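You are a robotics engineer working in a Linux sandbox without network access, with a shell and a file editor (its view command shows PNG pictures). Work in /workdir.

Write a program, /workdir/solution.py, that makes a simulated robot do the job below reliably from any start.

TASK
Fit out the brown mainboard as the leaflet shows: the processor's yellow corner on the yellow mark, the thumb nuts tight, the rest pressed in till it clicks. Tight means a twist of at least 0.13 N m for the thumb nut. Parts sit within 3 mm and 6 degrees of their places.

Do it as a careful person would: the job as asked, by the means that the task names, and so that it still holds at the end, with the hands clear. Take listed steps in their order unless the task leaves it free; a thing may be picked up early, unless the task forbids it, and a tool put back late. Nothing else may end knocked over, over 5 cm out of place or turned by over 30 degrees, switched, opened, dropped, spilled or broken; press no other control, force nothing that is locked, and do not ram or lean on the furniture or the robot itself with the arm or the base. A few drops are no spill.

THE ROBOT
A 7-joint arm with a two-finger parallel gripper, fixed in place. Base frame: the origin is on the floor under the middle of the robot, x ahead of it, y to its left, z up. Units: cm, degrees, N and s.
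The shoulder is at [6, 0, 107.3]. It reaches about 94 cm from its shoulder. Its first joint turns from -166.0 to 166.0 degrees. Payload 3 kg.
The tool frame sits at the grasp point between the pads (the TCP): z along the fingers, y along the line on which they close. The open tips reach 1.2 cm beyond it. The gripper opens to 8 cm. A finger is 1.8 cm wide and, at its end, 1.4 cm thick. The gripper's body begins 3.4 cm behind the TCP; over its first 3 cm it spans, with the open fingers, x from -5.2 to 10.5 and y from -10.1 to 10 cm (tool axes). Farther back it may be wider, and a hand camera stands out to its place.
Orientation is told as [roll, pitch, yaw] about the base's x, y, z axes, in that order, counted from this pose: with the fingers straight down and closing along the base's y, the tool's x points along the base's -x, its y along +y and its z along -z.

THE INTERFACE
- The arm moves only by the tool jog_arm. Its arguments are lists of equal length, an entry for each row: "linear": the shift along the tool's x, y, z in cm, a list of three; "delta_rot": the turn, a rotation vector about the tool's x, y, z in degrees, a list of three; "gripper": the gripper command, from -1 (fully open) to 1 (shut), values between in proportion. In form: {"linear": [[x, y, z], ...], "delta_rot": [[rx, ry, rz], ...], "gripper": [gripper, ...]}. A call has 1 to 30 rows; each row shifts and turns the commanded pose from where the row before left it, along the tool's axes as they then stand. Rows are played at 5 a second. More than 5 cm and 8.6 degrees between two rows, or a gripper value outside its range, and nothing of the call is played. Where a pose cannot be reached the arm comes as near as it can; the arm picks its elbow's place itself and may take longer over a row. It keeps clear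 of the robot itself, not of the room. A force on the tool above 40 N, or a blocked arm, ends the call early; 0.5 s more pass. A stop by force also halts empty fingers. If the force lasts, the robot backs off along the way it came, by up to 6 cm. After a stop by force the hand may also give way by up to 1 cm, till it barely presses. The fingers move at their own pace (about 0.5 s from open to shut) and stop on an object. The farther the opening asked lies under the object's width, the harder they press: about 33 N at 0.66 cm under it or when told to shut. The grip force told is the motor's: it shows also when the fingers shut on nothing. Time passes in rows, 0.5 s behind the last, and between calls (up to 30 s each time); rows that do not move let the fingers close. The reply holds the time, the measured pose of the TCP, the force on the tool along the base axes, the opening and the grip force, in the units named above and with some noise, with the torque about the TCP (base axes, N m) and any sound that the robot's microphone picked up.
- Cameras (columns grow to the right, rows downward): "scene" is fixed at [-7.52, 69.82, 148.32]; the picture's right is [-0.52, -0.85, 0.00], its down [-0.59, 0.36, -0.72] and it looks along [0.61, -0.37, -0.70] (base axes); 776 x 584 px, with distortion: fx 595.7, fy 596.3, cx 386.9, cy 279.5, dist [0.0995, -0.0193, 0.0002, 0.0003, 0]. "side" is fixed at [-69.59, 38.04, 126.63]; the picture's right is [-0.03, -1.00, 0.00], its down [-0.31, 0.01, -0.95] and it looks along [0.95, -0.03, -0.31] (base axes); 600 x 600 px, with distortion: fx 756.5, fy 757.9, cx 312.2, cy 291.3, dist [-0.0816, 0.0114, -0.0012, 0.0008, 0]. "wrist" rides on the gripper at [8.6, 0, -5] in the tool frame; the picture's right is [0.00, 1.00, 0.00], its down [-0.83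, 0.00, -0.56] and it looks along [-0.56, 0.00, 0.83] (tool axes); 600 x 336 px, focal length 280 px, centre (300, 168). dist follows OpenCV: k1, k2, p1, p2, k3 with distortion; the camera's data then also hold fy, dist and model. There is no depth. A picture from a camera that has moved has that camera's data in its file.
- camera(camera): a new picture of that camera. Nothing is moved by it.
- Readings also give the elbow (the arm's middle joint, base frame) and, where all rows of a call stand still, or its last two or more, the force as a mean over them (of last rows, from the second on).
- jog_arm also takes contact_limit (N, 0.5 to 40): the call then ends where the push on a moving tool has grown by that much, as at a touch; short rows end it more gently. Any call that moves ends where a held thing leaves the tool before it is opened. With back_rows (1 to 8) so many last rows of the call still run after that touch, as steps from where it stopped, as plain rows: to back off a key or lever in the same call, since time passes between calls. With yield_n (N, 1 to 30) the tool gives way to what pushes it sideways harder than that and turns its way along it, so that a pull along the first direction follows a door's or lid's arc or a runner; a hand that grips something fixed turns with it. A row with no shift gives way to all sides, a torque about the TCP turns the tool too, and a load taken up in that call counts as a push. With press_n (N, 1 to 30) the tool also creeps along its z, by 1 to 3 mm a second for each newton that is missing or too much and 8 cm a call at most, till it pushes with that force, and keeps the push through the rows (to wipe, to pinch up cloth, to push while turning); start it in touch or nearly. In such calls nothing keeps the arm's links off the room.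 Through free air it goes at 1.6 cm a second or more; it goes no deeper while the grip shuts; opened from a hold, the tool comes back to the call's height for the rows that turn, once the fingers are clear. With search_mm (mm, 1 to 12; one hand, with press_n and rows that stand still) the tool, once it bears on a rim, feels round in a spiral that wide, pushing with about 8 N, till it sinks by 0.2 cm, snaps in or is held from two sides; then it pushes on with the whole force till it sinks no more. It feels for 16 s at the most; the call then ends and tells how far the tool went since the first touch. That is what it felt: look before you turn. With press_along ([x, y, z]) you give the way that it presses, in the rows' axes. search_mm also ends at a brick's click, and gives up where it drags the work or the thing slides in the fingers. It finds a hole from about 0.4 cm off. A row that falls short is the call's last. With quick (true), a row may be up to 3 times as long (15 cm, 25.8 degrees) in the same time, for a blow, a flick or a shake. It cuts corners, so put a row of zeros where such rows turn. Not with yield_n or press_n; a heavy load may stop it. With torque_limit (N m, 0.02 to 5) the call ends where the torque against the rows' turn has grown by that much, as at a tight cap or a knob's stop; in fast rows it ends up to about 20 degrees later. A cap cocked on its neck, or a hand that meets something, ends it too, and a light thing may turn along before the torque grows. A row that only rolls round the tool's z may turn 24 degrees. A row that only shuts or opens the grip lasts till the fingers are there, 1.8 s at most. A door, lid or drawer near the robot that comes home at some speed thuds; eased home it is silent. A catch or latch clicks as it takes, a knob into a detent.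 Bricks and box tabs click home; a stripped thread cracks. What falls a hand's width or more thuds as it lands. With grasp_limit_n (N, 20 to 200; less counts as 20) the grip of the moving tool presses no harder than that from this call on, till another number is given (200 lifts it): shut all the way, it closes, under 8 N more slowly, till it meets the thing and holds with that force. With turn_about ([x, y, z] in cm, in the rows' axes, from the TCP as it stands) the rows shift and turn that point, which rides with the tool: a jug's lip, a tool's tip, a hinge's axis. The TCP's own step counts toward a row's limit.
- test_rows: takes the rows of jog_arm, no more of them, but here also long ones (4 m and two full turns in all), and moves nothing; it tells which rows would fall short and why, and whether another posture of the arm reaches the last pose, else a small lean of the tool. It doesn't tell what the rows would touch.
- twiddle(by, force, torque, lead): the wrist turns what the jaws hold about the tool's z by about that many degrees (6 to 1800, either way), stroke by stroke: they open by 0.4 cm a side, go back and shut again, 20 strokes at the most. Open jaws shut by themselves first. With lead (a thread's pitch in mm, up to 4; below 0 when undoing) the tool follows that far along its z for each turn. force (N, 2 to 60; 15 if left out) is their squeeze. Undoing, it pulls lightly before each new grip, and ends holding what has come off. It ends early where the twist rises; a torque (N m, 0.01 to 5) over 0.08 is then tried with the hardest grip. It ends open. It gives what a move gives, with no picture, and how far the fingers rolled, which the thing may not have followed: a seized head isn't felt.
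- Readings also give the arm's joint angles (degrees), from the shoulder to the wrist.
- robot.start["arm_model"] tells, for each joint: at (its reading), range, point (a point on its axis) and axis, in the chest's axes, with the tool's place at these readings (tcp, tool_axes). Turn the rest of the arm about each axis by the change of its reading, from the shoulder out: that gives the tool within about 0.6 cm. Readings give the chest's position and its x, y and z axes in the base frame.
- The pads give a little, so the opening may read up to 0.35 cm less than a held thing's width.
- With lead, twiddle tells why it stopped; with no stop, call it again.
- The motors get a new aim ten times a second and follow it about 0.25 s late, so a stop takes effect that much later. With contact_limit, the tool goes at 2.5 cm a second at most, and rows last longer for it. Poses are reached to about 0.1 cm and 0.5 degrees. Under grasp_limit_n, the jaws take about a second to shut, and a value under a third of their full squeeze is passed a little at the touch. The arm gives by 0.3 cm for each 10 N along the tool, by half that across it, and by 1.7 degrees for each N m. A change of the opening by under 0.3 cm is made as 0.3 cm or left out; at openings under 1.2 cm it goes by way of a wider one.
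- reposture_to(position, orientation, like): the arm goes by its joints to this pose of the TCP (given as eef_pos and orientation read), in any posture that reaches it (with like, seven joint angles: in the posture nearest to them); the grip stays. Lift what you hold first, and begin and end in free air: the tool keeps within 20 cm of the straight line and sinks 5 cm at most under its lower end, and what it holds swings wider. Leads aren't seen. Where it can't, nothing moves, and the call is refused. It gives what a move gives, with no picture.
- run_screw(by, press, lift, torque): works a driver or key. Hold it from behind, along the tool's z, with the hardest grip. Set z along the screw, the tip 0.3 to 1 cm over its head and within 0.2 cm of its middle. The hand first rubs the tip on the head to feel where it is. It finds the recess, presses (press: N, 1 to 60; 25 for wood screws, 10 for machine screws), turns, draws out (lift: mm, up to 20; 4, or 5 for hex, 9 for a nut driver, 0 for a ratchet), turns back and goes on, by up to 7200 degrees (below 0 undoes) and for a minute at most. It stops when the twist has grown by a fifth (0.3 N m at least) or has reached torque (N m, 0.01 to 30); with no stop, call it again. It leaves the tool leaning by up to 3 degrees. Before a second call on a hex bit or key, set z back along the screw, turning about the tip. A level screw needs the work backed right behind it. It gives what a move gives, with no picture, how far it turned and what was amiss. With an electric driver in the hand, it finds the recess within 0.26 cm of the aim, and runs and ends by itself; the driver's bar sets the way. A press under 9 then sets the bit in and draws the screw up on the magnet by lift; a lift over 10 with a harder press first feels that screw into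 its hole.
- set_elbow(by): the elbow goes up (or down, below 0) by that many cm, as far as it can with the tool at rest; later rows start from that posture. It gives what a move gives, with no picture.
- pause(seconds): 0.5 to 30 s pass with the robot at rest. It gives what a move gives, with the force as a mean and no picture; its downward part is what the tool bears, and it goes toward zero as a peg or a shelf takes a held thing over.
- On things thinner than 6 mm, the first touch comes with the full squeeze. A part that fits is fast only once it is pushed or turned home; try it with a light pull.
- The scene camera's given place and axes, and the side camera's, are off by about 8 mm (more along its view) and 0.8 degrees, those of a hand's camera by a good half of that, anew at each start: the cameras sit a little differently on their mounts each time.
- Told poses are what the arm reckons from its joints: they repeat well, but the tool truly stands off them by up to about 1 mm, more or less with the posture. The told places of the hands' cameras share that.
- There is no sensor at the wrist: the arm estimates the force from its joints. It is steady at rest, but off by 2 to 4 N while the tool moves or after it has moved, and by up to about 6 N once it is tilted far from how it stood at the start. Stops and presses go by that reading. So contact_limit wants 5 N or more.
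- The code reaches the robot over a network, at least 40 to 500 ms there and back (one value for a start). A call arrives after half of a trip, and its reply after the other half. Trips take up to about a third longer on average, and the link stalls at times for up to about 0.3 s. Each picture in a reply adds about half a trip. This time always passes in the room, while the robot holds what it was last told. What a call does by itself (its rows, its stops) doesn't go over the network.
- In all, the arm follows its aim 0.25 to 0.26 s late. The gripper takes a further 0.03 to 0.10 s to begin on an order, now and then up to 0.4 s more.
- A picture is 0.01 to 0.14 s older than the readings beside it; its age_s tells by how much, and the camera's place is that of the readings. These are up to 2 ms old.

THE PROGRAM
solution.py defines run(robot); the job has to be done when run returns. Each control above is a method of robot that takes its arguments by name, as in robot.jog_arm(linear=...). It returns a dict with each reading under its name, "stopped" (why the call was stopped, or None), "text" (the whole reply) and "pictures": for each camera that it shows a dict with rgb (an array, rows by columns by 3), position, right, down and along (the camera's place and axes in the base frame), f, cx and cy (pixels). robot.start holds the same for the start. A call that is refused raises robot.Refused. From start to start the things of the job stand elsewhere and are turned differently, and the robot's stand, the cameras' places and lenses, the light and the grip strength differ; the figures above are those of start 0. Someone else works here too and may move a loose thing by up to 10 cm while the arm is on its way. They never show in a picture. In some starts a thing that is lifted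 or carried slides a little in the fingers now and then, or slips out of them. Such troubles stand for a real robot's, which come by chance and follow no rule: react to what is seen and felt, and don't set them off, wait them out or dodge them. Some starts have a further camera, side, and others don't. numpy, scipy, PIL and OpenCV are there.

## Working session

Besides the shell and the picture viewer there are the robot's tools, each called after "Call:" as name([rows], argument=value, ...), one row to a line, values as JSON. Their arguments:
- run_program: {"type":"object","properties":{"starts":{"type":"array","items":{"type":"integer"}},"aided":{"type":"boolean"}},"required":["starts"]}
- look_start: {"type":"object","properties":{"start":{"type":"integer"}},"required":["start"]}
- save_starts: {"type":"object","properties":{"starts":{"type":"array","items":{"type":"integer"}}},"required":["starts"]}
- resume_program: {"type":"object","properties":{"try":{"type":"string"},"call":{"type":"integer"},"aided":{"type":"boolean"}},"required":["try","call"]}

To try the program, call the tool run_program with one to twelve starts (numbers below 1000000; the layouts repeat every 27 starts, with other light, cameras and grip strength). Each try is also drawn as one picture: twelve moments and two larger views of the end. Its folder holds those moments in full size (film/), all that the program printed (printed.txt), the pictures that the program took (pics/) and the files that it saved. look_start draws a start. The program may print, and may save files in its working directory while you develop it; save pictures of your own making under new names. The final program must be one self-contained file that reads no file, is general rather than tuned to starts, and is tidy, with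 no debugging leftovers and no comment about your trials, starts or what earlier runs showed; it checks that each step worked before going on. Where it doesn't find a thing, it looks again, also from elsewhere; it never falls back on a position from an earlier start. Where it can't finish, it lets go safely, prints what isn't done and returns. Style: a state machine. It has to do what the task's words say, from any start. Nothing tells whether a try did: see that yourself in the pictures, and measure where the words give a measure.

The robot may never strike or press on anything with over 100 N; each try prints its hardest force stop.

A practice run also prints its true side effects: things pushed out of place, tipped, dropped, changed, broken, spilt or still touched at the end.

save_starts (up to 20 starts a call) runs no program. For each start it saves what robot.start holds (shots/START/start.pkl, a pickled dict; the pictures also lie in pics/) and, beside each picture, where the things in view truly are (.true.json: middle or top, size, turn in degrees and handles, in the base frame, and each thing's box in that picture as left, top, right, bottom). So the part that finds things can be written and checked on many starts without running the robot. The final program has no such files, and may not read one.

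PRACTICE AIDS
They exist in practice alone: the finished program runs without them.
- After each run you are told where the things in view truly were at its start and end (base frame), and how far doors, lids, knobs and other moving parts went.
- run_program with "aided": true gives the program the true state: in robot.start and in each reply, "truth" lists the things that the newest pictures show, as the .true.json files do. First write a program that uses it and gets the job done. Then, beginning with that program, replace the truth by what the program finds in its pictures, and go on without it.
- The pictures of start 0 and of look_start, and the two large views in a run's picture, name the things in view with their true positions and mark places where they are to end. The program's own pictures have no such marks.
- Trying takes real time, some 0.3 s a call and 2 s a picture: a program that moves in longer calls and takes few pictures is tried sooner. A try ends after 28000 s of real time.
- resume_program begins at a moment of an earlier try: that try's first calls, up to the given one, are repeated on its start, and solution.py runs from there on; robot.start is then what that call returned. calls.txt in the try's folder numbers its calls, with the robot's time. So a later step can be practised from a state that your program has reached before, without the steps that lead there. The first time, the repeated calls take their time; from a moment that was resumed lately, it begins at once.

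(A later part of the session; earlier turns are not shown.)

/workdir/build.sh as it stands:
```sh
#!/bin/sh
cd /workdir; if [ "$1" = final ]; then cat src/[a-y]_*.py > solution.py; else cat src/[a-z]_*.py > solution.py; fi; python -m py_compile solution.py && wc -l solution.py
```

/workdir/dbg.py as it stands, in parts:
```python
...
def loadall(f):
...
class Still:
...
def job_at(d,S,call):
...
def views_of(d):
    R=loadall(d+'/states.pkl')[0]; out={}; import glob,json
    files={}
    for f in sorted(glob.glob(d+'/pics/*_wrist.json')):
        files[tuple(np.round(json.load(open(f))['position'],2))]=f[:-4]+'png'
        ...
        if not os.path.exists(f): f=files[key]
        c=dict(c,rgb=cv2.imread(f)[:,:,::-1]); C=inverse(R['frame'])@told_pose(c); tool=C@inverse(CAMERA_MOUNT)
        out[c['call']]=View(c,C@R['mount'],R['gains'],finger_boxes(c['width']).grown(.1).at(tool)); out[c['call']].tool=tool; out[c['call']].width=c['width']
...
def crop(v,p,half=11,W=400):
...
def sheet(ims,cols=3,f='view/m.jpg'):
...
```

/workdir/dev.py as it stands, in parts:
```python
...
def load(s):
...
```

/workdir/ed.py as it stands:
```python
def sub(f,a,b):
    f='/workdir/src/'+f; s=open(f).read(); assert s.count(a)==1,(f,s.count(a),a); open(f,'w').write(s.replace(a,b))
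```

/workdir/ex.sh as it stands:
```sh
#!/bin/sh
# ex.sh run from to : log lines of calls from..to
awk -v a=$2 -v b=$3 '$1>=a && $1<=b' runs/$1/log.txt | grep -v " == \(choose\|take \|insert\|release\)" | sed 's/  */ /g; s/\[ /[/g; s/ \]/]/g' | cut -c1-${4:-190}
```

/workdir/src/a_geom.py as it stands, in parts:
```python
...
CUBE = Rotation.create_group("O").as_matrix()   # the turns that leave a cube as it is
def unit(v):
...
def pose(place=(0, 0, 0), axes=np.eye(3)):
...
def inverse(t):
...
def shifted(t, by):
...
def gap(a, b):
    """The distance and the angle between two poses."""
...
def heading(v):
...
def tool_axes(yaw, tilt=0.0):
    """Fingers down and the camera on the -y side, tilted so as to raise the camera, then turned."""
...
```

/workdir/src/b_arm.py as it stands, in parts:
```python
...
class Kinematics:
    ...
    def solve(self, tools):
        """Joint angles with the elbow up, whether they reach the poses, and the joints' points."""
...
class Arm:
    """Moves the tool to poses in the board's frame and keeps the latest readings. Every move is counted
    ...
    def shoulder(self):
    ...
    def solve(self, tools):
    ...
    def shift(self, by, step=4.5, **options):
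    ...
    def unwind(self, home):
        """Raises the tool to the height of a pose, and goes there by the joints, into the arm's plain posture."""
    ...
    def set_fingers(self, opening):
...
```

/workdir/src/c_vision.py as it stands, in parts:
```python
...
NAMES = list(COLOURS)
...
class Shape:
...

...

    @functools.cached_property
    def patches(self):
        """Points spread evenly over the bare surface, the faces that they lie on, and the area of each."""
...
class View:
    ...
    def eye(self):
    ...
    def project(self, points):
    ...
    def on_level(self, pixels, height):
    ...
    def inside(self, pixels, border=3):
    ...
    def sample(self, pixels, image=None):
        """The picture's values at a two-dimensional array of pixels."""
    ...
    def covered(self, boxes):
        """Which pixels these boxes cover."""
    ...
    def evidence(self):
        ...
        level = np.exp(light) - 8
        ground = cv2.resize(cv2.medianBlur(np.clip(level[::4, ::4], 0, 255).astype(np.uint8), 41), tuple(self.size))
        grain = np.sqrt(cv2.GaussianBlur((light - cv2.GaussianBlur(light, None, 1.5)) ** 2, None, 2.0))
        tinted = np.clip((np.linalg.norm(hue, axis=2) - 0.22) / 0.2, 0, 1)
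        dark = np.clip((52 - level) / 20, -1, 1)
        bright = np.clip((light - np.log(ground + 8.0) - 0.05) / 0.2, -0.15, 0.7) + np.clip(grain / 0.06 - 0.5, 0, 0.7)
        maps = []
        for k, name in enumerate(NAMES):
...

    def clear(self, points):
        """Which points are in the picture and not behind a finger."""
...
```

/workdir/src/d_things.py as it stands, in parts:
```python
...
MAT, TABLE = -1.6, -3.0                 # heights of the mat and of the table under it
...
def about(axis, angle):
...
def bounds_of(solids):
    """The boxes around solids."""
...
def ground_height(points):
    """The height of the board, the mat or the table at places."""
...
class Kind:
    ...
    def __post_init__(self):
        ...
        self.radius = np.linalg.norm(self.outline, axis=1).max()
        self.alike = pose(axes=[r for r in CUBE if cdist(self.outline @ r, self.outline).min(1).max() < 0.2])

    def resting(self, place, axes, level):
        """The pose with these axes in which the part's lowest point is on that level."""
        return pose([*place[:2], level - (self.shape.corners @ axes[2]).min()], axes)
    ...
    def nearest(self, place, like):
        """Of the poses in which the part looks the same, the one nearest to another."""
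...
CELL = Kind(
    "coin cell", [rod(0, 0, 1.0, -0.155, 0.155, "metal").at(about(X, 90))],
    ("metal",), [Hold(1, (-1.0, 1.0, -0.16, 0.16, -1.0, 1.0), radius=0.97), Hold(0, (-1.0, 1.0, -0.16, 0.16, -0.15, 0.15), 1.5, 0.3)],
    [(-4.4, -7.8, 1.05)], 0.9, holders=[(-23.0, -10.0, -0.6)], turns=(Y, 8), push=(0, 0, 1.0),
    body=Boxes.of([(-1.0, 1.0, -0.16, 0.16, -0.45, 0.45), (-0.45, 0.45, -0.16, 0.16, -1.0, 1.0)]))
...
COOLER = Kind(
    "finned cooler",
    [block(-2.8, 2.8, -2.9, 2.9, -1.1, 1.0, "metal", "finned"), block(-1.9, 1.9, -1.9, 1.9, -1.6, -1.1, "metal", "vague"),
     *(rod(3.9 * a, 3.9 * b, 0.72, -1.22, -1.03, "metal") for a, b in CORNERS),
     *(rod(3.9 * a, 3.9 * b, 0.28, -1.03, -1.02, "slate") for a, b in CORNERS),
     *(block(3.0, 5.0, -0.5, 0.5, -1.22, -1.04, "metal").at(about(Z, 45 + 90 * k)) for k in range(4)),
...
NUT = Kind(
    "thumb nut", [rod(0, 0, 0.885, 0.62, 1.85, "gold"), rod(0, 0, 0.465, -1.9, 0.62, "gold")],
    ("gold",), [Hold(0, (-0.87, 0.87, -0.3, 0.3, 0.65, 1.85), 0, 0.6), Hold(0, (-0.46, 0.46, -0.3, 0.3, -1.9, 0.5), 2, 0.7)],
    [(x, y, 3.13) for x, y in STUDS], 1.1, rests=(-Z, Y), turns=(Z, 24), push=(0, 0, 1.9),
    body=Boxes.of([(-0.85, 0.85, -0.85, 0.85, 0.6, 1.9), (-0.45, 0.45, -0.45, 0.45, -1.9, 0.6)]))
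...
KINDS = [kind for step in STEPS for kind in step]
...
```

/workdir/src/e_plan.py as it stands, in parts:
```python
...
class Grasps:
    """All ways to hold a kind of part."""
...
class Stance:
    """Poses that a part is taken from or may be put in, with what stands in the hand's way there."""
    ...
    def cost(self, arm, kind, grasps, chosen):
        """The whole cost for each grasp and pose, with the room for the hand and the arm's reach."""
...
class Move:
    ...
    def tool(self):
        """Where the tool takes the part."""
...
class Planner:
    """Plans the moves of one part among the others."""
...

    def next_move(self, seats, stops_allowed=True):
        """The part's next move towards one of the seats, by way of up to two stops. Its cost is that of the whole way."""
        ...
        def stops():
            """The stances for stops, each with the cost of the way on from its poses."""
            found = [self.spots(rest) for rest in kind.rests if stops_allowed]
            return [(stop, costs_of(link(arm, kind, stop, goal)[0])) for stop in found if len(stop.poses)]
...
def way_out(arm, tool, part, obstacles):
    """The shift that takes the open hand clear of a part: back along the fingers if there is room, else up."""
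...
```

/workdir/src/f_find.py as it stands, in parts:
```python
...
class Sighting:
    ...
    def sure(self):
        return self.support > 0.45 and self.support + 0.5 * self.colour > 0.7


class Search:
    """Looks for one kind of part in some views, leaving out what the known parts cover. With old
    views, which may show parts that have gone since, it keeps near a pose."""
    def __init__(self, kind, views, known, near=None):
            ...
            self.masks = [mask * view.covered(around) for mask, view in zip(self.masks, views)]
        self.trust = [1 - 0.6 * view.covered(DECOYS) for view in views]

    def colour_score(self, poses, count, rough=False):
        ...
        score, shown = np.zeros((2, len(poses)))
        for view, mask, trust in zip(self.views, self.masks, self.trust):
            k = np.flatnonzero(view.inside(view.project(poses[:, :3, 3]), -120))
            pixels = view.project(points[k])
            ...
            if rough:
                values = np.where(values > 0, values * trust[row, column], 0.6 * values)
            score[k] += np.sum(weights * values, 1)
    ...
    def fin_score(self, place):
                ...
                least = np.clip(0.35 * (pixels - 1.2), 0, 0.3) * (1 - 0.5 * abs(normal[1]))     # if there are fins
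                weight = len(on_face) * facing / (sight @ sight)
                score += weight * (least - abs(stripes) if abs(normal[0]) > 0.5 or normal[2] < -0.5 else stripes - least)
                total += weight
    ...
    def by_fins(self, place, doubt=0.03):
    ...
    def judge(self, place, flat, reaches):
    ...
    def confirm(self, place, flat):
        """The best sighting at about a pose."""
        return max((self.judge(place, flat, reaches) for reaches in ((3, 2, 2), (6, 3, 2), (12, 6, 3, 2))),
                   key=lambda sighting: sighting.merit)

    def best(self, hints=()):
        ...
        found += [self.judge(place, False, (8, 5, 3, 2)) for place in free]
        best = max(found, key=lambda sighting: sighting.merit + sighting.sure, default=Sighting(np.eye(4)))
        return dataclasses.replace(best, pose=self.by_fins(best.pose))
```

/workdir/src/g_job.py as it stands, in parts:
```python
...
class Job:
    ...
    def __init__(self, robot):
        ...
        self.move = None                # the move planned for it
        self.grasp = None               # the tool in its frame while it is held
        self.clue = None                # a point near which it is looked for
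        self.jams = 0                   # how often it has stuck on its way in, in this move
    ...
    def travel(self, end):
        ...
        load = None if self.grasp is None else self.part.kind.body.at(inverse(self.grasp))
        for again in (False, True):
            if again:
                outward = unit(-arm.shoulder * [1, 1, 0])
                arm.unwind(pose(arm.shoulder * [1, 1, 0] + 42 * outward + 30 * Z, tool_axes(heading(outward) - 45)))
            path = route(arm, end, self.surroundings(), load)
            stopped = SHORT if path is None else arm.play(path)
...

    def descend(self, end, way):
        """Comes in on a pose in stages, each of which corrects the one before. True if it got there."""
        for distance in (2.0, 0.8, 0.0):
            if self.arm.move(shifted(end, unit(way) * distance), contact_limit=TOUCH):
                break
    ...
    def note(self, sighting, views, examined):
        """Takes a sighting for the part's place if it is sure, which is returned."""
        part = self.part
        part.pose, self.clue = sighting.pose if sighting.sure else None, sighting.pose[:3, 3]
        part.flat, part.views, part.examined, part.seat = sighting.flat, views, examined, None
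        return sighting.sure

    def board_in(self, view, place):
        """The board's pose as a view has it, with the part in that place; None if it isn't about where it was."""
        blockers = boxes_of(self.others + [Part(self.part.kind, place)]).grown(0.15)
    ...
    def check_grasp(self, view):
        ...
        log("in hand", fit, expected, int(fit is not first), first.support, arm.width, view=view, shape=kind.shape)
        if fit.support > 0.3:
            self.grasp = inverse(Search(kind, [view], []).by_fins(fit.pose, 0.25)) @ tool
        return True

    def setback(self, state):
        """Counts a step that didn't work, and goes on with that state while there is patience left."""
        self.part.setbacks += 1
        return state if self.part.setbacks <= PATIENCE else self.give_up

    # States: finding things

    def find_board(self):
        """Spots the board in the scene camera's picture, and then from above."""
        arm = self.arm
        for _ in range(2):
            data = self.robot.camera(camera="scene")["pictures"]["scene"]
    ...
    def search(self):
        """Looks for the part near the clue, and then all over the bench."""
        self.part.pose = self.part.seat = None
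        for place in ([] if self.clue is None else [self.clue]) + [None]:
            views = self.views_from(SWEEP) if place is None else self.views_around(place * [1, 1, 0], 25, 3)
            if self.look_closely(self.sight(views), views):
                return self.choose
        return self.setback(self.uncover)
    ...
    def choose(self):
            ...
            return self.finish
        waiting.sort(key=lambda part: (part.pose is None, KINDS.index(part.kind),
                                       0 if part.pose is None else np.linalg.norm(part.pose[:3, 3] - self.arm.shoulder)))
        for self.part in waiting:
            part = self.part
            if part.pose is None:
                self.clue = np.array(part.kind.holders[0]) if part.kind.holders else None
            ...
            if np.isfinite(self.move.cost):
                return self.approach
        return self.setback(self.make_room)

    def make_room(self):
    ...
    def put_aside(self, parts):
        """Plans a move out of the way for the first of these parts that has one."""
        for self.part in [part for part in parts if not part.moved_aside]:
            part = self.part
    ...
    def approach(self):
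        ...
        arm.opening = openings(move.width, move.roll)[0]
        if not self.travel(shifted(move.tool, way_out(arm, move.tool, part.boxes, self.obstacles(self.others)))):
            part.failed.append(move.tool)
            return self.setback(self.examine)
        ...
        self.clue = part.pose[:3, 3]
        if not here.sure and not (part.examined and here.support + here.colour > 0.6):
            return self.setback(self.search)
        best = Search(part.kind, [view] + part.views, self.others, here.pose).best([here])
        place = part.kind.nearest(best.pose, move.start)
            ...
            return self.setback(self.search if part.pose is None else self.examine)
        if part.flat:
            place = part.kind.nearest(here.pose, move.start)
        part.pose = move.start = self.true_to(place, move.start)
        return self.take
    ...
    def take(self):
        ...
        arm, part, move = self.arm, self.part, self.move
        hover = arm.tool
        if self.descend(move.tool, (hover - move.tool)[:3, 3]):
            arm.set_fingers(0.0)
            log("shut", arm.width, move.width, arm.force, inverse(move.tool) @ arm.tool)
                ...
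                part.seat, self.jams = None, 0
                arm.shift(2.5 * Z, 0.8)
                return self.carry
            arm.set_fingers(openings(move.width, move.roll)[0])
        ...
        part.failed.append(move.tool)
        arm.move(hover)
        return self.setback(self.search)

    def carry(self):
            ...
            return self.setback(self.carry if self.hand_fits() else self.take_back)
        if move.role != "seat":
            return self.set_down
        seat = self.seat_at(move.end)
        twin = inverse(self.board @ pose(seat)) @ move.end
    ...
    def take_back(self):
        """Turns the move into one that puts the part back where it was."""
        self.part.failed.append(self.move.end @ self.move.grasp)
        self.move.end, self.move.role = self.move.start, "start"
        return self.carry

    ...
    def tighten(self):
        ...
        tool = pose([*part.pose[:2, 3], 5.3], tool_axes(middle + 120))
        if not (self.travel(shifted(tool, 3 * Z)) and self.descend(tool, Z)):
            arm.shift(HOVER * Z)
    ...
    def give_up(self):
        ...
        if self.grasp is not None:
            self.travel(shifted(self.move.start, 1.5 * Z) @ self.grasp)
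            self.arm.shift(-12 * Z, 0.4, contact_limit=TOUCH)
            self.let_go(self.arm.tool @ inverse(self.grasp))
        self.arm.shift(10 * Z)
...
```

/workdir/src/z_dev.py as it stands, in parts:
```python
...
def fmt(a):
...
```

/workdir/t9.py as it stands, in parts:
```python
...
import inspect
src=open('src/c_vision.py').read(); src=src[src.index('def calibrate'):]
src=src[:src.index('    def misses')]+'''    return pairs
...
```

View /workdir/view/m.jpg

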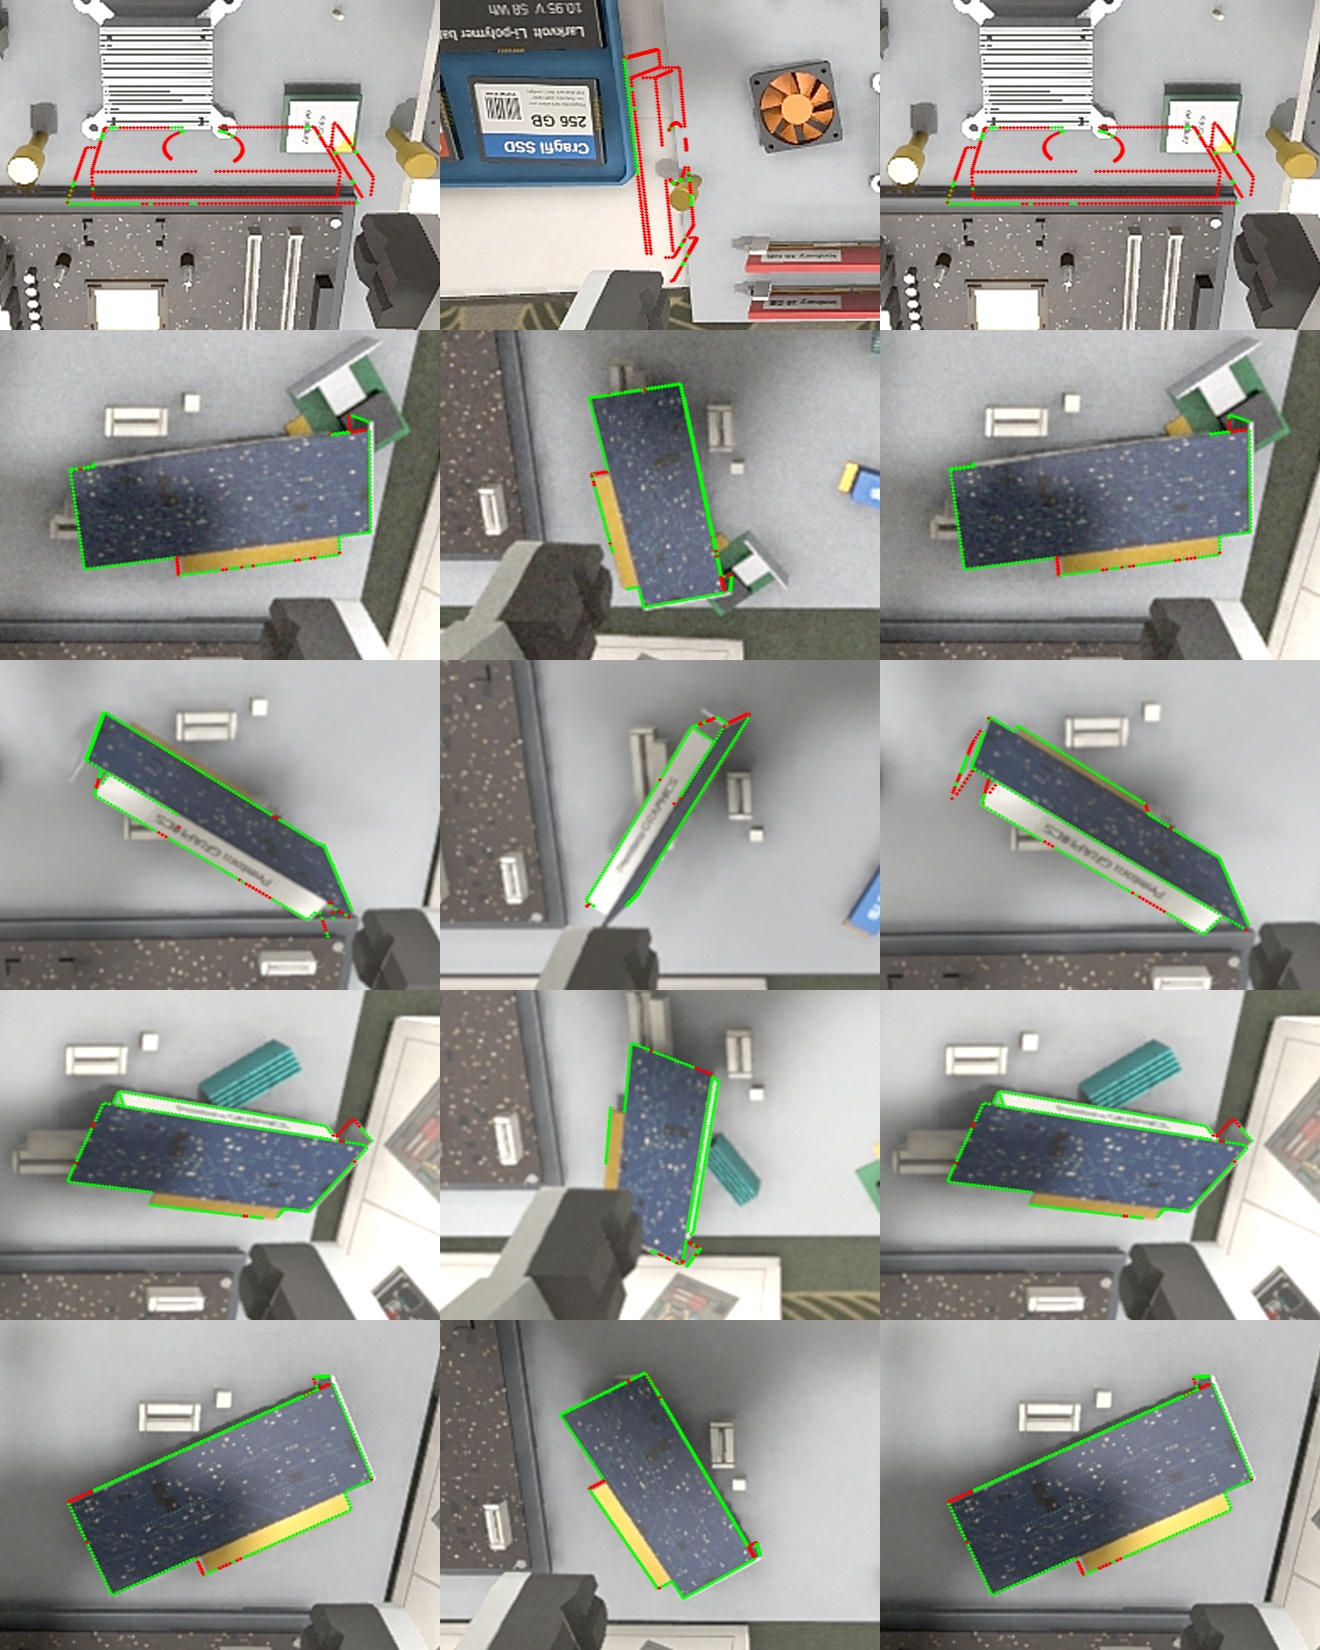

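```bash
cd /workdir && python - <<'EOF'
s=open('dbg.py').read()
a=s.index("    files={}\n"); b=s.index("        c=dict(c,rgb")
s=s[:a]+'''    files=[(np.array(json.load(open(f))['position']),int(os.path.basename(f).split('_')[0]),f[:-4]+'png') for f in sorted(glob.glob(d+'/pics/*_wrist.json'))]
    for c in loadall(d+'/cams.pkl'):
        f=min(files,key=lambda k:np.linalg.norm(k[0]-c['position'])+.001*abs(k[1]-c['call']))[2]
'''+s[b:]
open('dbg.py','w').write(s)
from ed import sub
# ground estimate that knows where the mat is
sub('c_vision.py','''        ground = cv2.resize(cv2.medianBlur(np.clip(level[::4, ::4], 0, 255).astype(np.uint8), 41), tuple(self.size))
''','''        above = light - np.log(self.background(level) + 8.0)
''')
sub('c_vision.py','''        bright = np.clip((light - np.log(ground + 8.0) - 0.05) / 0.2, -0.15, 0.7) + np.clip(grain / 0.06 - 0.5, 0, 0.7)
''','''        shiny = np.interp(above, [-0.9, -0.6, -0.25, -0.06, 0.02, 0.19], [-0.15, 0.3, 0.3, -0.15, -0.15, 0.7])
        bright = shiny + np.clip(grain / 0.06 - 0.5, 0, 0.7)
''')
sub('c_vision.py','''    @functools.cached_property
    def evidence(self):''','''    def background(self, level):
        """For each pixel, the brightness of the bare ground around it."""
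        small = np.clip(level[::4, ::4], 0, 255).astype(np.uint8)
        mat = ground_height(self.on_level(4 * np.dstack(np.indices(small.shape)[::-1]), MAT)) == MAT
        ground = cv2.medianBlur(small, 41)
        if mat.any():
            ground[mat] = cv2.medianBlur(np.where(mat, small, np.median(small[mat]).astype(np.uint8)), 41)[mat]
        return cv2.resize(ground, tuple(self.size))

    @functools.cached_property
    def evidence(self):''')
# flipped look-alikes
sub('f_find.py','''        best = max(found, key=lambda sighting: sighting.merit + sighting.sure, default=Sighting(np.eye(4)))
        return dataclasses.replace(best, pose=self.by_fins(best.pose))''','''        best = max(found, key=Sighting.rank, default=Sighting(np.eye(4)))
        if not best.flat:
            best = max([best] + [self.judge(best.pose @ flip, False, (5, 3, 2)) for flip in self.kind.flips], key=Sighting.rank)
        return dataclasses.replace(best, pose=self.by_fins(best.pose))''')
sub('f_find.py','''        return self.support > 0.45 and self.support + 0.5 * self.colour > 0.7
''','''        return self.support > 0.45 and self.support + 0.5 * self.colour > 0.7

    def rank(self):
        return self.merit + self.sure
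''')
sub('f_find.py','''        return max((self.judge(place, flat, reaches) for reaches in ((3, 2, 2), (6, 3, 2), (12, 6, 3, 2))),
                   key=lambda sighting: sighting.merit)''','''        return max((self.judge(place, flat, reaches) for reaches in ((3, 2, 2), (6, 3, 2), (12, 6, 3, 2))),
                   key=Sighting.rank)''')
sub('d_things.py','''        self.alike = pose(axes=[r for r in CUBE if cdist(self.outline @ r, self.outline).min(1).max() < 0.2])
''','''        self.alike = pose(axes=[r for r in CUBE if cdist(self.outline @ r, self.outline).min(1).max() < 0.2])
        main = bounds_of(self.solids[:1]).poses
        self.flips = main @ about(np.eye(3), 180) @ inverse(main)       # half turns that leave its main piece in place
''')
# dark faces tell little about fins
sub('f_find.py','''                weight = len(on_face) * facing / (sight @ sight)
''','''                lit = np.clip(view.sample(np.array(pairs[0])).mean() / 25 - 0.4, 0.05, 1)
                weight = lit * len(on_face) * facing / (sight @ sight)
''')
EOF
./build.sh; cat > t31.py <<'EOF'
from dbg import *
import glob
# cooler and cell in every later set of far views
for d in sorted(glob.glob('runs/01[5-9]_*'))[int(sys.argv[1])::int(sys.argv[2])]:
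    S=int(d.split('start')[1]); V=views_of(d); job=job_at(d,S,0)
    L=open(d+'/log.txt').read().split('\n'); a=int([l for l in L if '== survey' in l][0].split()[0]); b=int([l for l in L if ' sight ' in l][0].split()[0])
    sv=[V[c] for c in V if a<c<=b]; out=[]
    for kind in (COOLER,CELL):
        job.part=[p for p in job.parts if p.kind is kind][0]; ref=job.part.pose
        if ref is None: continue
        res=''
        for v in sv:
            if v.inside(v.project(ref[:3,3]),20) and v.clear(ref[None,:3,3])[0]:
                s=Search(kind,[v],job.others); r=s.best(); res+=' '+('ok' if gap(r.pose,ref)[0]<.7 else 'XX')+f"{s.confirm(ref,True).colour:.1f}"
        out.append(kind.name[-6:]+res)
    print(d[5:],*out,flush=True)
EOF
export OMP_NUM_THREADS=1; python t29.py; (timeout 500 python t31.py 0 2 > /tmp/a.txt & timeout 500 python t31.py 1 2 > /tmp/b.txt; wait); cat /tmp/a.txt /tmp/b.txt
```

```text
2052 solution.py
[3, 5, 7, 9, 11, 13, 15, 17, 19, 21, 23, 25, 27, 29, 36, 45, 47, 54, 69, 76, 92, 94, 96, 103, 119, 121, 123, 131, 133, 135, 137, 139, 141, 148, 154, 156, 163, 176, 183, 185, 187, 190, 192, 194, 196, 198, 200, 202, 204, 206, 208, 210, 212, 214, 216, 218, 220, 222, 224, 226, 228, 236, 242, 244, 247, 249, 251, 253, 255, 257, 259, 261, 263, 265, 267, 269, 271, 273, 280, 290, 292, 299, 308, 326, 328, 335, 343, 361, 363, 370, 378, 396, 398, 405, 416, 434, 436, 443, 459, 466, 482, 489, 511, 519, 526, 532, 538, 545, 567, 569, 571, 574, 576, 578, 580, 587, 602, 609, 615, 618, 625]
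[sup 0.79 col 0.40 m 1.86 flat  at [21.5  0.  -0. ] up [0. 0. 1.]] [40.41]
[sup 0.25 col 0.58 m 1.47 flat UNSURE at [ 4.  16.  -0.1] up [ 0.  0. -1.]] [45.6]
[sup 0.23 col 0.59 m 1.47 flat UNSURE at [11.2 15.  -0.1] up [ 0. -0. -1.]] [45.45]
[sup 0.25 col 0.55 m 1.46 flat UNSURE at [ 5.9 15.6 -0.1] up [ 0. -0. -1.]] [43.91]
015_start0 cooler ok0.8 ok0.6 n cell XX0.5 XX0.6
015_start14 cooler ok0.9 ok0.9 n cell XX0.7 XX0.6
015_start5 cooler ok0.9 ok0.9 n cell XX0.7 XX0.5
016_start27 cooler ok0.9 ok0.7 n cell XX0.6 XX0.5
016_start29 cooler ok1.0 ok0.9 n cell XX0.7 XX0.6
016_start39 cooler ok0.9 ok0.8 n cell XX0.7 XX0.4
016_start42 cooler ok0.9 ok0.9 n cell XX0.7 XX0.5
016_start45 cooler ok0.9 ok0.9 n cell XX0.7 XX0.5
016_start51 cooler ok0.8 ok0.8 n cell XX0.4 XX0.1
015_start12 cooler ok1.0 ok0.8 n cell XX0.6 XX0.5
015_start3 cooler ok1.0 ok0.9 n cell XX0.7 XX0.5
015_start9 cooler ok0.9 ok0.9 n cell XX0.7 XX0.6
016_start28 cooler ok0.9 ok0.8 n cell XX0.6 XX0.5
016_start34 cooler ok1.0 ok0.8 n cell XX0.7 XX0.5
016_start40 cooler ok0.8 ok0.8 n cell XX0.7 XX0.6
016_start44 cooler ok0.9 ok0.8 ok0.9 n cell XX0.7 XX0.6
016_start49 cooler ok1.0 ok0.9 ok0.9 n cell XX0.5 XX0.3
016_start53 cooler ok1.0 ok1.0 n cell XX0.6 XX0.5
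```

```bash
cd /workdir && python - <<'EOF'
from ed import sub
sub('f_find.py','''        self.trust = [1 - 0.6 * view.covered(DECOYS) for view in views]
''','''
    @functools.cached_property
    def trust(self):
        """For each view and pixel, how much a suitable colour counts: less on the scenery and in wide patches."""
        maps = []
        for view in self.views:
            suits = np.float32(view.evidence[::4, ::4, NAMES.index(self.kind.keys[0])] > 0.25)
            reach = 1.5 * self.kind.radius * view.focus[0] / max(1.2 * (view.eye[2] - MAT), 8)
            wide = cv2.resize(cv2.GaussianBlur(suits, None, reach / 4), tuple(view.size))
            maps.append((1 - 0.6 * view.covered(DECOYS)) * np.minimum(1.2 - wide, 1))
        return maps
''')
sub('f_find.py','''        for view, mask, trust in zip(self.views, self.masks, self.trust):
            k = np.flatnonzero''','''        for n, (view, mask) in enumerate(zip(self.views, self.masks)):
            k = np.flatnonzero''')
sub('f_find.py','values * trust[row, column]','values * self.trust[n][row, column]')
EOF
./build.sh; export OMP_NUM_THREADS=1; python t29.py | tail -4; (timeout 500 python t31.py 0 2 > /tmp/a.txt & timeout 500 python t31.py 1 2 > /tmp/b.txt; wait); cat /tmp/a.txt /tmp/b.txt
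```

```text
2062 solution.py
[sup 0.79 col 0.40 m 1.86 flat  at [21.5  0.  -0. ] up [0. 0. 1.]] [25.19]
[sup 0.26 col 0.41 m 1.33 flat UNSURE at [21.3  0.7  0. ] up [-0.  0.  1.]] [26.29]
[sup 0.79 col 0.41 m 1.76 FREE  at [21.6  0.  -0. ] up [-0. -0.  1.]] [26.28]
[sup 0.31 col 0.43 m 1.31 flat UNSURE at [21.4 -0.  -0.1] up [-0. -0. -1.]] [25.21]
015_start0 cooler ok0.8 ok0.6 n cell XX0.5 XX0.6
015_start14 cooler ok0.9 ok0.9 n cell XX0.7 XX0.6
015_start5 cooler ok0.9 ok0.9 n cell XX0.7 XX0.5
016_start27 cooler ok0.9 ok0.7 n cell XX0.6 XX0.5
016_start29 cooler ok1.0 ok0.9 n cell XX0.7 XX0.6
016_start39 cooler ok0.9 ok0.8 n cell XX0.7 XX0.4
016_start42 cooler ok0.9 ok0.9 n cell XX0.7 XX0.5
016_start45 cooler ok0.9 ok0.9 n cell XX0.7 XX0.5
016_start51 cooler ok0.8 ok0.8 n cell XX0.4 XX0.1
015_start12 cooler ok1.0 ok0.8 n cell XX0.6 XX0.5
015_start3 cooler ok1.0 ok0.9 n cell XX0.7 XX0.5
015_start9 cooler ok0.9 ok0.9 n cell XX0.7 XX0.6
016_start28 cooler ok0.9 ok0.8 n cell XX0.6 XX0.5
016_start34 cooler ok1.0 ok0.8 n cell XX0.7 XX0.5
016_start40 cooler ok0.8 ok0.8 n cell XX0.7 XX0.6
016_start44 cooler ok0.9 ok0.8 ok0.9 n cell XX0.7 XX0.6
016_start49 cooler ok1.0 ok0.9 ok0.9 n cell XX0.5 XX0.3
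016_start53 cooler ok1.0 ok1.0 n cell XX0.6 XX0.5
```

```bash
cd /workdir && python - <<'EOF'
from ed import sub
sub('e_plan.py','''    def next_move(self, seats, stops_allowed=True):''','''    def put_down(self, grasp, width):
        """The best pose to put the part down in, held as it is: where it came from, or a free spot."""
        held = Grasps(grasp[None], np.array([width]), np.zeros(1), np.zeros((1, 3)), np.zeros(1))
        back = Stance("spot", self.part.pose[None], np.array([0.0 if self.part.flat else 6.0]), self.obstacles, [])
        stances = [back] + [stance for stance in map(self.spots, self.kind.rests) if len(stance.poses)]
        costs = np.concatenate([stance.cost(self.arm, self.kind, held, np.arange(1))[0] for stance in stances])
        return np.concatenate([stance.poses for stance in stances])[costs.argmin()]

    def next_move(self, seats):''')
sub('e_plan.py',"for rest in kind.rests if stops_allowed]","for rest in kind.rests]")
sub('g_job.py','''        for again in (False, True):
            if again:
                outward = unit(-arm.shoulder * [1, 1, 0])
                arm.unwind(pose(arm.shoulder * [1, 1, 0] + 42 * outward + 30 * Z, tool_axes(heading(outward) - 45)))
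''','''        for again in (False, True):
            if again:
                self.go_home()
''')
sub('g_job.py','''    def descend(self, end, way):
        """Comes in on a pose in stages, each of which corrects the one before. True if it got there."""
        for distance in (2.0, 0.8, 0.0):
''','''    def go_home(self):
        """Brings the arm into its plain posture, with the hand high over the mat."""
        place = np.array([np.clip(self.arm.shoulder[0], -20, 20), -6, 28])
        home = pose(place, tool_axes(heading(place - self.arm.shoulder) - 45))
        if max(gap(self.arm.tool, home)) > 3:
            self.arm.unwind(home)

    def descend(self, end, way):
        """Comes in on a pose in stages, each of which corrects the one before. True if it got there."""
        aside = np.linalg.norm(np.cross((self.arm.tool - end)[:3, 3], unit(way))) > 0.15
        for distance in [np.linalg.norm(way)] * aside + [2.0, 0.8, 0.0]:
''')
sub('g_job.py','''        if fit.support > 0.3:
            self.grasp = inverse(Search(kind, [view], []).by_fins(fit.pose, 0.25)) @ tool
        return True
''','''        if fit.support > 0.3:
            self.grasp = inverse(fit.pose) @ tool
        return True

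    def check_fins(self, view):
        """Makes sure that a held part with fins is the way round it was taken to be. If not, its pose is set right."""
        part, move, place = self.part, self.move, self.arm.tool @ inverse(self.grasp)
        change = inverse(place) @ Search(part.kind, [view], []).by_fins(place, 0.25)
        if gap(part.kind.nearest(change, np.eye(4)), np.eye(4))[1] < 10:
            return True
        log("fins", change)
        self.grasp, move.grasp = inverse(change) @ self.grasp, inverse(change) @ move.grasp
        part.pose, move.start, move.end = part.pose @ change, move.start @ change, move.end @ change
        return False
''')
sub('g_job.py','''        if move.role != "seat":
            return self.set_down
''','''        if not self.check_fins(view) and move.role == "seat":
            return self.setback(self.take_back)
        if move.role != "seat":
            return self.set_down
''')
sub('g_job.py','''        """Turns the move into one that puts the part back where it was."""
        self.part.failed.append(self.move.end @ self.move.grasp)
        self.move.end, self.move.role = self.move.start, "start"
''','''        """Turns the move into one that puts the part down again."""
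        self.part.failed.append(self.move.end @ self.move.grasp)
        self.move.end = Planner(self.arm, self.part, self.others, self.board).put_down(self.grasp, self.move.width)
        self.move.role = "start"
''')
sub('g_job.py','''            self.travel(shifted(self.move.start, 1.5 * Z) @ self.grasp)
            self.arm.shift(-12 * Z, 0.4, contact_limit=TOUCH)
''','''            self.take_back()
            if not self.travel(shifted(self.move.end, 1.5 * Z) @ self.grasp):
                self.go_home()
            self.arm.shift(Z * (TABLE - self.arm.tool[2, 3]), 0.4, contact_limit=TOUCH)
''')
sub('g_job.py','''        if not self.travel(shifted(move.tool, way_out(arm, move.tool, part.boxes, self.obstacles(self.others)))):
''','''        self.way = way_out(arm, move.tool, part.boxes, self.obstacles(self.others))
        if not self.travel(shifted(move.tool, self.way)):
''')
sub('g_job.py','''        self.grasp = None               # the tool in its frame while it is held
''','''        self.way = None                 # from its grasp to where the hand comes in from
        self.grasp = None               # the tool in its frame while it is held
''')
sub('g_job.py','''here.support + here.colour > 0.6):
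            return self.setback(self.search)''','''here.support + here.colour > 0.6):
            part.failed.append(move.tool)
            return self.setback(self.search)''')
sub('g_job.py','''        if part.flat:
            place = part.kind.nearest(here.pose, move.start)
''','''        if part.flat and best.flat:
            place = part.kind.nearest(here.pose, move.start)
''')
sub('g_job.py','''        hover = arm.tool
        if self.descend(move.tool, (hover - move.tool)[:3, 3]):
''','''        if self.descend(move.tool, self.way):
''')
sub('g_job.py','''        arm.move(hover)
''','''        arm.shift(self.way)
''')
sub('g_job.py','''                arm.shift(2.5 * Z, 0.8)
                return self.carry''','''                if arm.shift(2.5 * Z, 0.8):
                    arm.set_fingers(0.0)
                return self.carry''')
sub('g_job.py','self.descend(tool, Z)','self.descend(tool, 3 * Z)')
sub('g_job.py','''        self.part.pose = self.part.seat = None
        for place in ([] if self.clue is None else [self.clue]) + [None]:
            views = self.views_from(SWEEP) if place is None else self.views_around(place * [1, 1, 0], 25, 3)
            if self.look_closely(self.sight(views), views):
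''','''        part = self.part
        last = [] if part.pose is None else [Sighting(part.pose, part.flat)]
        part.pose = part.seat = None
        for place in ([] if self.clue is None else [self.clue]) + [None]:
            views = self.views_from(SWEEP) if place is None else self.views_around(place * [1, 1, 0], 25, 3)
            if self.look_closely(self.sight(views, last), views):
''')
sub('g_job.py','''        waiting.sort(key=lambda part: (part.pose is None, KINDS.index(part.kind),
                                       0 if part.pose is None else np.linalg.norm(part.pose[:3, 3] - self.arm.shoulder)))
        for self.part in waiting:
''','''        waiting.sort(key=lambda part: (part.pose is None, KINDS.index(part.kind),
                                       0 if part.pose is None else np.linalg.norm(part.pose[:3, 3] - self.arm.shoulder)))
        unseen = [part for part in self.parts if part.pose is None and not part.setbacks]
        for self.part in unseen + waiting:
''')
sub('g_job.py','''        for self.part in [part for part in parts if not part.moved_aside]:''','''        for self.part in [part for part in parts if not part.moved_aside]:''')
sub('g_job.py','''                    return self.approach
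        return self.give_up
''','''                    return self.approach
        return self.choose
''')
EOF
./build.sh; cat fake.py | head -80; grep -n "stops_allowed" *.py | grep -v solution
```

```text
2099 solution.py
"""Kinematic stand-in for the robot, to shake out Python errors.  usage: fake.py layout [drop=name] [move=name] [jam=name] [slide=name] [mute=name] [board=name]"""
import sys,os,pickle,json,shutil
S=int(sys.argv[1]); OPT=[a.split('=') for a in sys.argv[2:]]
exec(compile(open('/workdir/solution.py').read(),'solution.py','exec'))
K={k.name:k for st in STEPS for k in st}
def opt(what,p):
    for o in OPT:
        if o[0]==what and o[1] in p.kind.name: OPT.remove(o); return True
class Fake:
    class Refused(Exception): pass
    def __init__(s):
        s.start=pickle.load(open(f'/workdir/shots/{S}/start.pkl','rb')); s.kin=Kinematics(s.start)
        s.frame=pickle.load(open('/workdir/frames.pkl','rb'))[S][0]; s.board=np.eye(4)
        s.parts=[Part(K[n],P) for n,P,f in pickle.load(open(f'/workdir/found{S}.pkl','rb'))]
        s.tool=inverse(s.frame)@pose(s.start['eef_pos'],DOWN); s.w=8.; s.held=None; s.t=0; s.f=np.zeros(3); s.run=0
        s.env=Shape([block(-90,90,-17.5,70,-8,TABLE,'white'),block(*MAT_SPAN,TABLE,MAT,'metal')],50)
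        s.hold=Shape([block(*np.c_[p[:3,3]-h,p[:3,3]+h].ravel(),'white') for p,h in zip(HOLDERS.poses,HOLDERS.halves)],5)
    def reply(s,stopped=None,extra=''):
        T=s.frame@s.tool; j=s.kin.solve(T[None])[0][0]
        return {'stopped':stopped,'text':extra,'clock':s.t,'eef_pos':T[:3,3].round(2).tolist(),'orientation':Rotation.from_matrix(T[:3,:3]@DOWN.T).as_euler('xyz',True).round(1).tolist(),
                'contact_force':(s.frame[:3,:3]@s.f).tolist(),'grip_width':s.w,'joint angles':j.tolist()}
    def seat(s,p):
        for q in p.kind.seats:
            P=s.board@pose(q)
            if np.linalg.norm((P-p.pose)[:2,3])<.3 and gap(p.kind.nearest(P,p.pose),p.pose)[1]<12: return P
    def jog_arm(s,linear,delta_rot,gripper,contact_limit=None,**k):
        assert 1<=len(linear)<=30 and len(linear)==len(gripper); extra=''; s.t+=.7
        for l,r in zip(linear,delta_rot):
            pure=np.abs(r[:2]).max()<1e-3 and np.abs(l).max()<1e-3
            if np.linalg.norm(l)>5 or np.linalg.norm(r)>(24 if pure else 8.6): raise s.Refused(f'row {l} {r}')
        for l,r,g in zip(linear,delta_rot,gripper):
            s.t+=.2; s.tool=s.tool@pose(l,turn(r)); w=4*(1-g); s.f=np.zeros(3)
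            for p in s.parts:
                if p is not s.held and np.linalg.norm((p.pose-s.tool)[:3,3])<8 and opt('move',p): p.pose=pose([-3,-4,0])@p.pose; print('FAKE moved',p.kind.name)
            if s.held:
                p=s.held; p.pose=s.tool@s.rel; s.run+=np.linalg.norm(l)
                if w>max(s.w-.3,.05): s.held=None; s.w=w; continue
                if s.run>10 and opt('slide',p): s.rel=pose([.3,0,.5])@about(Y,10)@s.rel; print('FAKE slid')
                if s.run>10 and opt('board',p):
                    d=pose([1.5,2,0],turn(Z*4)); print('FAKE board moved')
                    for q in s.parts:
                        if q.seat: q.pose=d@q.pose
                    s.board=d@s.board
                if s.run>10 and opt('drop',p):
                    p.pose=p.kind.resting(p.pose[:3,3],turn(Z*30),ground_height(p.pose[:3,3])); s.held=None; s.w=0; print('FAKE dropped',p.pose[:3,3]); return s.reply('the held thing left')
                P=s.seat(p); depth=-p.kind.clearance(p.pose)
                if P is not None:
                    if s.fresh: s.fresh=False; s.jam=opt('jam',p)
                    depth=P[2,3]+(.8 if s.jam else .54*(p.kind is NUT))-p.pose[2,3]
                    if depth<-1.2: s.fresh=s.jam or s.fresh
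                if depth>0 and s.run>3:
                    s.f=Z*depth*100; 
                    if P is not None and not s.jam:
                        p.seat=True
                        if p.kind not in LAID and not p.done and s.f[2]>15 and not any(o[0]=='mute' and o[1] in p.kind.name for o in OPT): p.done=True; extra='heard: snap'
                    s.f=np.minimum(s.f,contact_limit or 35); s.tool=shifted(s.tool,Z*(depth-s.f[2]/100)); p.pose=s.tool@s.rel
                    if contact_limit and s.f[2]>=contact_limit: return s.reply('force changed by as much as was asked',extra)
            else:
                for p in s.parts if w<s.w else ():
                    pts=apply(inverse(s.tool)@p.pose,p.kind.shape.patches[0]); pts=pts[(abs(pts[:,0])<.9)&(pts[:,2]<1.2)&(pts[:,2]>-.7)&(abs(pts[:,1])<s.w/2)]
                    if len(pts)>1 and np.ptp(pts[:,1])>w:
                        w=np.ptp(pts[:,1])-.05
                        if not(p.seat and p.kind is NUT): s.held=p; s.rel=inverse(s.tool)@p.pose; s.run=0; s.fresh=True; s.jam=False; p.seat=None
                        break
                if not(w<s.w and 0<s.w<1.8 and w==0 and any(p.seat and p.kind is NUT and np.linalg.norm((p.pose-s.tool)[:2,3])<.3 for p in s.parts)): s.w=w
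                for p in s.parts:
                    if s.w==0 and p.seat and np.linalg.norm(apply(p.pose,p.kind.push)-apply(s.tool,TIP*Z))<.3 and opt('mute',p): extra='heard: snap'
        return s.reply(None,extra)
    def reposture_to(s,position,orientation,like):
        s.tool=inverse(s.frame)@pose(position,Rotation.from_euler('xyz',orientation,degrees=True).as_matrix()@DOWN); print('FAKE reposture',np.round(like)); return s.reply()
    def twiddle(s,**k):
        for p in s.parts:
            if p.kind is NUT and np.linalg.norm((p.pose-s.tool)[:2,3])<.5: p.pose[2,3]=3.13
        s.w=2.7; return s.reply('the twist at the wrist rose to the torque asked for')
    def camera(s,camera):
        if camera!='wrist': return dict(text='',pictures=s.start['pictures'])
        C=s.tool@CAMERA_MOUNT; B=s.frame@C; d=dict(rgb=np.zeros((672,1200,3)),f=560.,cx=600.,cy=336.); v=View(d,C); im=np.full((672,1200,3),90.,np.float32); zb=np.full((672,1200),1e9)
        rays=v.rays(np.dstack(np.meshgrid(np.arange(1200.),np.arange(672.)))).astype(np.float32); col=np.array(list(COLOURS.values()))
        for sh,P in [(s.env,np.eye(4)),(s.hold,np.eye(4)),(BOARD,s.board)]+[(p.kind.shape,p.pose) for p in s.parts]:
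            for f,n,c,fin in zip(sh.faces,sh.normals,sh.colours,sh.finned):
```

```bash
cd /workdir && sh ex.sh 016_start45 250 262 200; cat > t32.py <<'EOF'
from dbg import *
d='runs/016_start45'; V=views_of(d); job=job_at(d,45,258)
job.part=p=[p for p in job.parts if p.kind is NUT and not p.done][0]; print(fmt(p.pose), job.arm.shoulder)
ims=[]
for c,v in V.items():
    if v.inside(v.project(p.pose[:3,3])) and np.linalg.norm(v.eye-p.pose[:3,3])<28 and len(ims)<6: ims.append(crop(v,p.pose[:3,3],5,560)); print(c,v.eye)
sheet(ims,3)
for S in range(27):
    F=pickle.load(open('frames.pkl','rb'))[S][0]; a=Arm(Still(S)); a.frame=F
    place = np.array([np.clip(a.shoulder[0], -20, 20), -6, 28]); home = pose(place, tool_axes(heading(place - a.shoulder) - 45))
    print(S,a.shoulder.round(0),a.solve(home)[1],end='; ')
EOF
python t32.py
```

```text
251 t601 !! stopped: the twist at the wrist rose to the torque asked for
251 t601 twiddle 0.16 True | stops so far: 1, the hardest at 40 N | fingers rolled: 22.0 | strokes: 2 | stopped: the twist at the wrist rose to the torque asked for
251 t601 twiddle 0.15 True | stops so far: 1, the hardest at 40 N | fingers rolled: 22.0 | strokes: 2 | stopped: the twist at the wrist rose to the torque asked for
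251 t601 twiddle 0.14 True | stops so far: 1, the hardest at 40 N | fingers rolled: 22.0 | strokes: 2 | stopped: the twist at the wrist rose to the torque asked for
251 t601 twiddle 0.14 True | stops so far: 1, the hardest at 40 N | fingers rolled: 22.0 | strokes: 2 | stopped: the twist at the wrist rose to the torque asked for
254 t603 #57 board [sup 0.84 n 908 at [0.1 -0.03 -0.02]] d [0.1 -0.03 -0.02]r[0. 0. -0.] 0.84 0.83
254 t603 #58 sits [sup 0.90 n 57 at [1.23 -1.77 3.12]] d [0.03 -0.04 0.01]r[0.1 0. -0.]
254 t603 == examine thumb nut
258 t609 #59 sight [sup 0.88 col 0.85 m 1.96 FREE at [42.7 -2.7 -1.5] up [0.1 -0.8 0.6]] thumb nut
258 t609 plan thumb nut NONE
258 t609 == make_room thumb nut
258 t609 plan thumb nut NONE
258 t609 plan orange fan cost 8.8 roll 0 w 5.8 at [0. -0.97 0.93] lean 8 yaw 2 -> spot [21. -1. -0.9] lean 7 yaw -30
258 t609 == approach orange fan
260 t644 #60 hover [sup 0.34 col -0.61 m 0.60 flat UNSURE at [31. 4.7 -0.9] up [-0. -0. 1.]] d [-0.02 0.24 0.02]r[0.1 0. -1.7]
260 t644 == search orange fan
[42.74 -2.71 -1.49]r[-44.8  36.2 -91.2] [-19.25 -58.78  32.29]
149 [ 33.73 -21.44  12.04]
185 [ 34.94 -16.12  11.89]
256 [33.54 -9.53  9.56]
258 [29.5  -0.42  6.95]
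262 [ 31.98 -10.    21.51]
269 [ 36.03 -10.32  13.98]
0 [-14. -64.  32.] [ True]; 1 [-14. -59.  32.] [ True]; 2 [ -4. -54.  32.] [ True]; 3 [  1. -59.  32.] [ True]; Traceback (most recent call last):
  File "/workdir/t32.py", line 9, in <module>
    F=pickle.load(open('frames.pkl','rb'))[S][0]; a=Arm(Still(S)); a.frame=F
      ~~~~~~~~~~~~~~~~~~~~~~~~~~~~~~~~~~~~^^^
KeyError: 4
```

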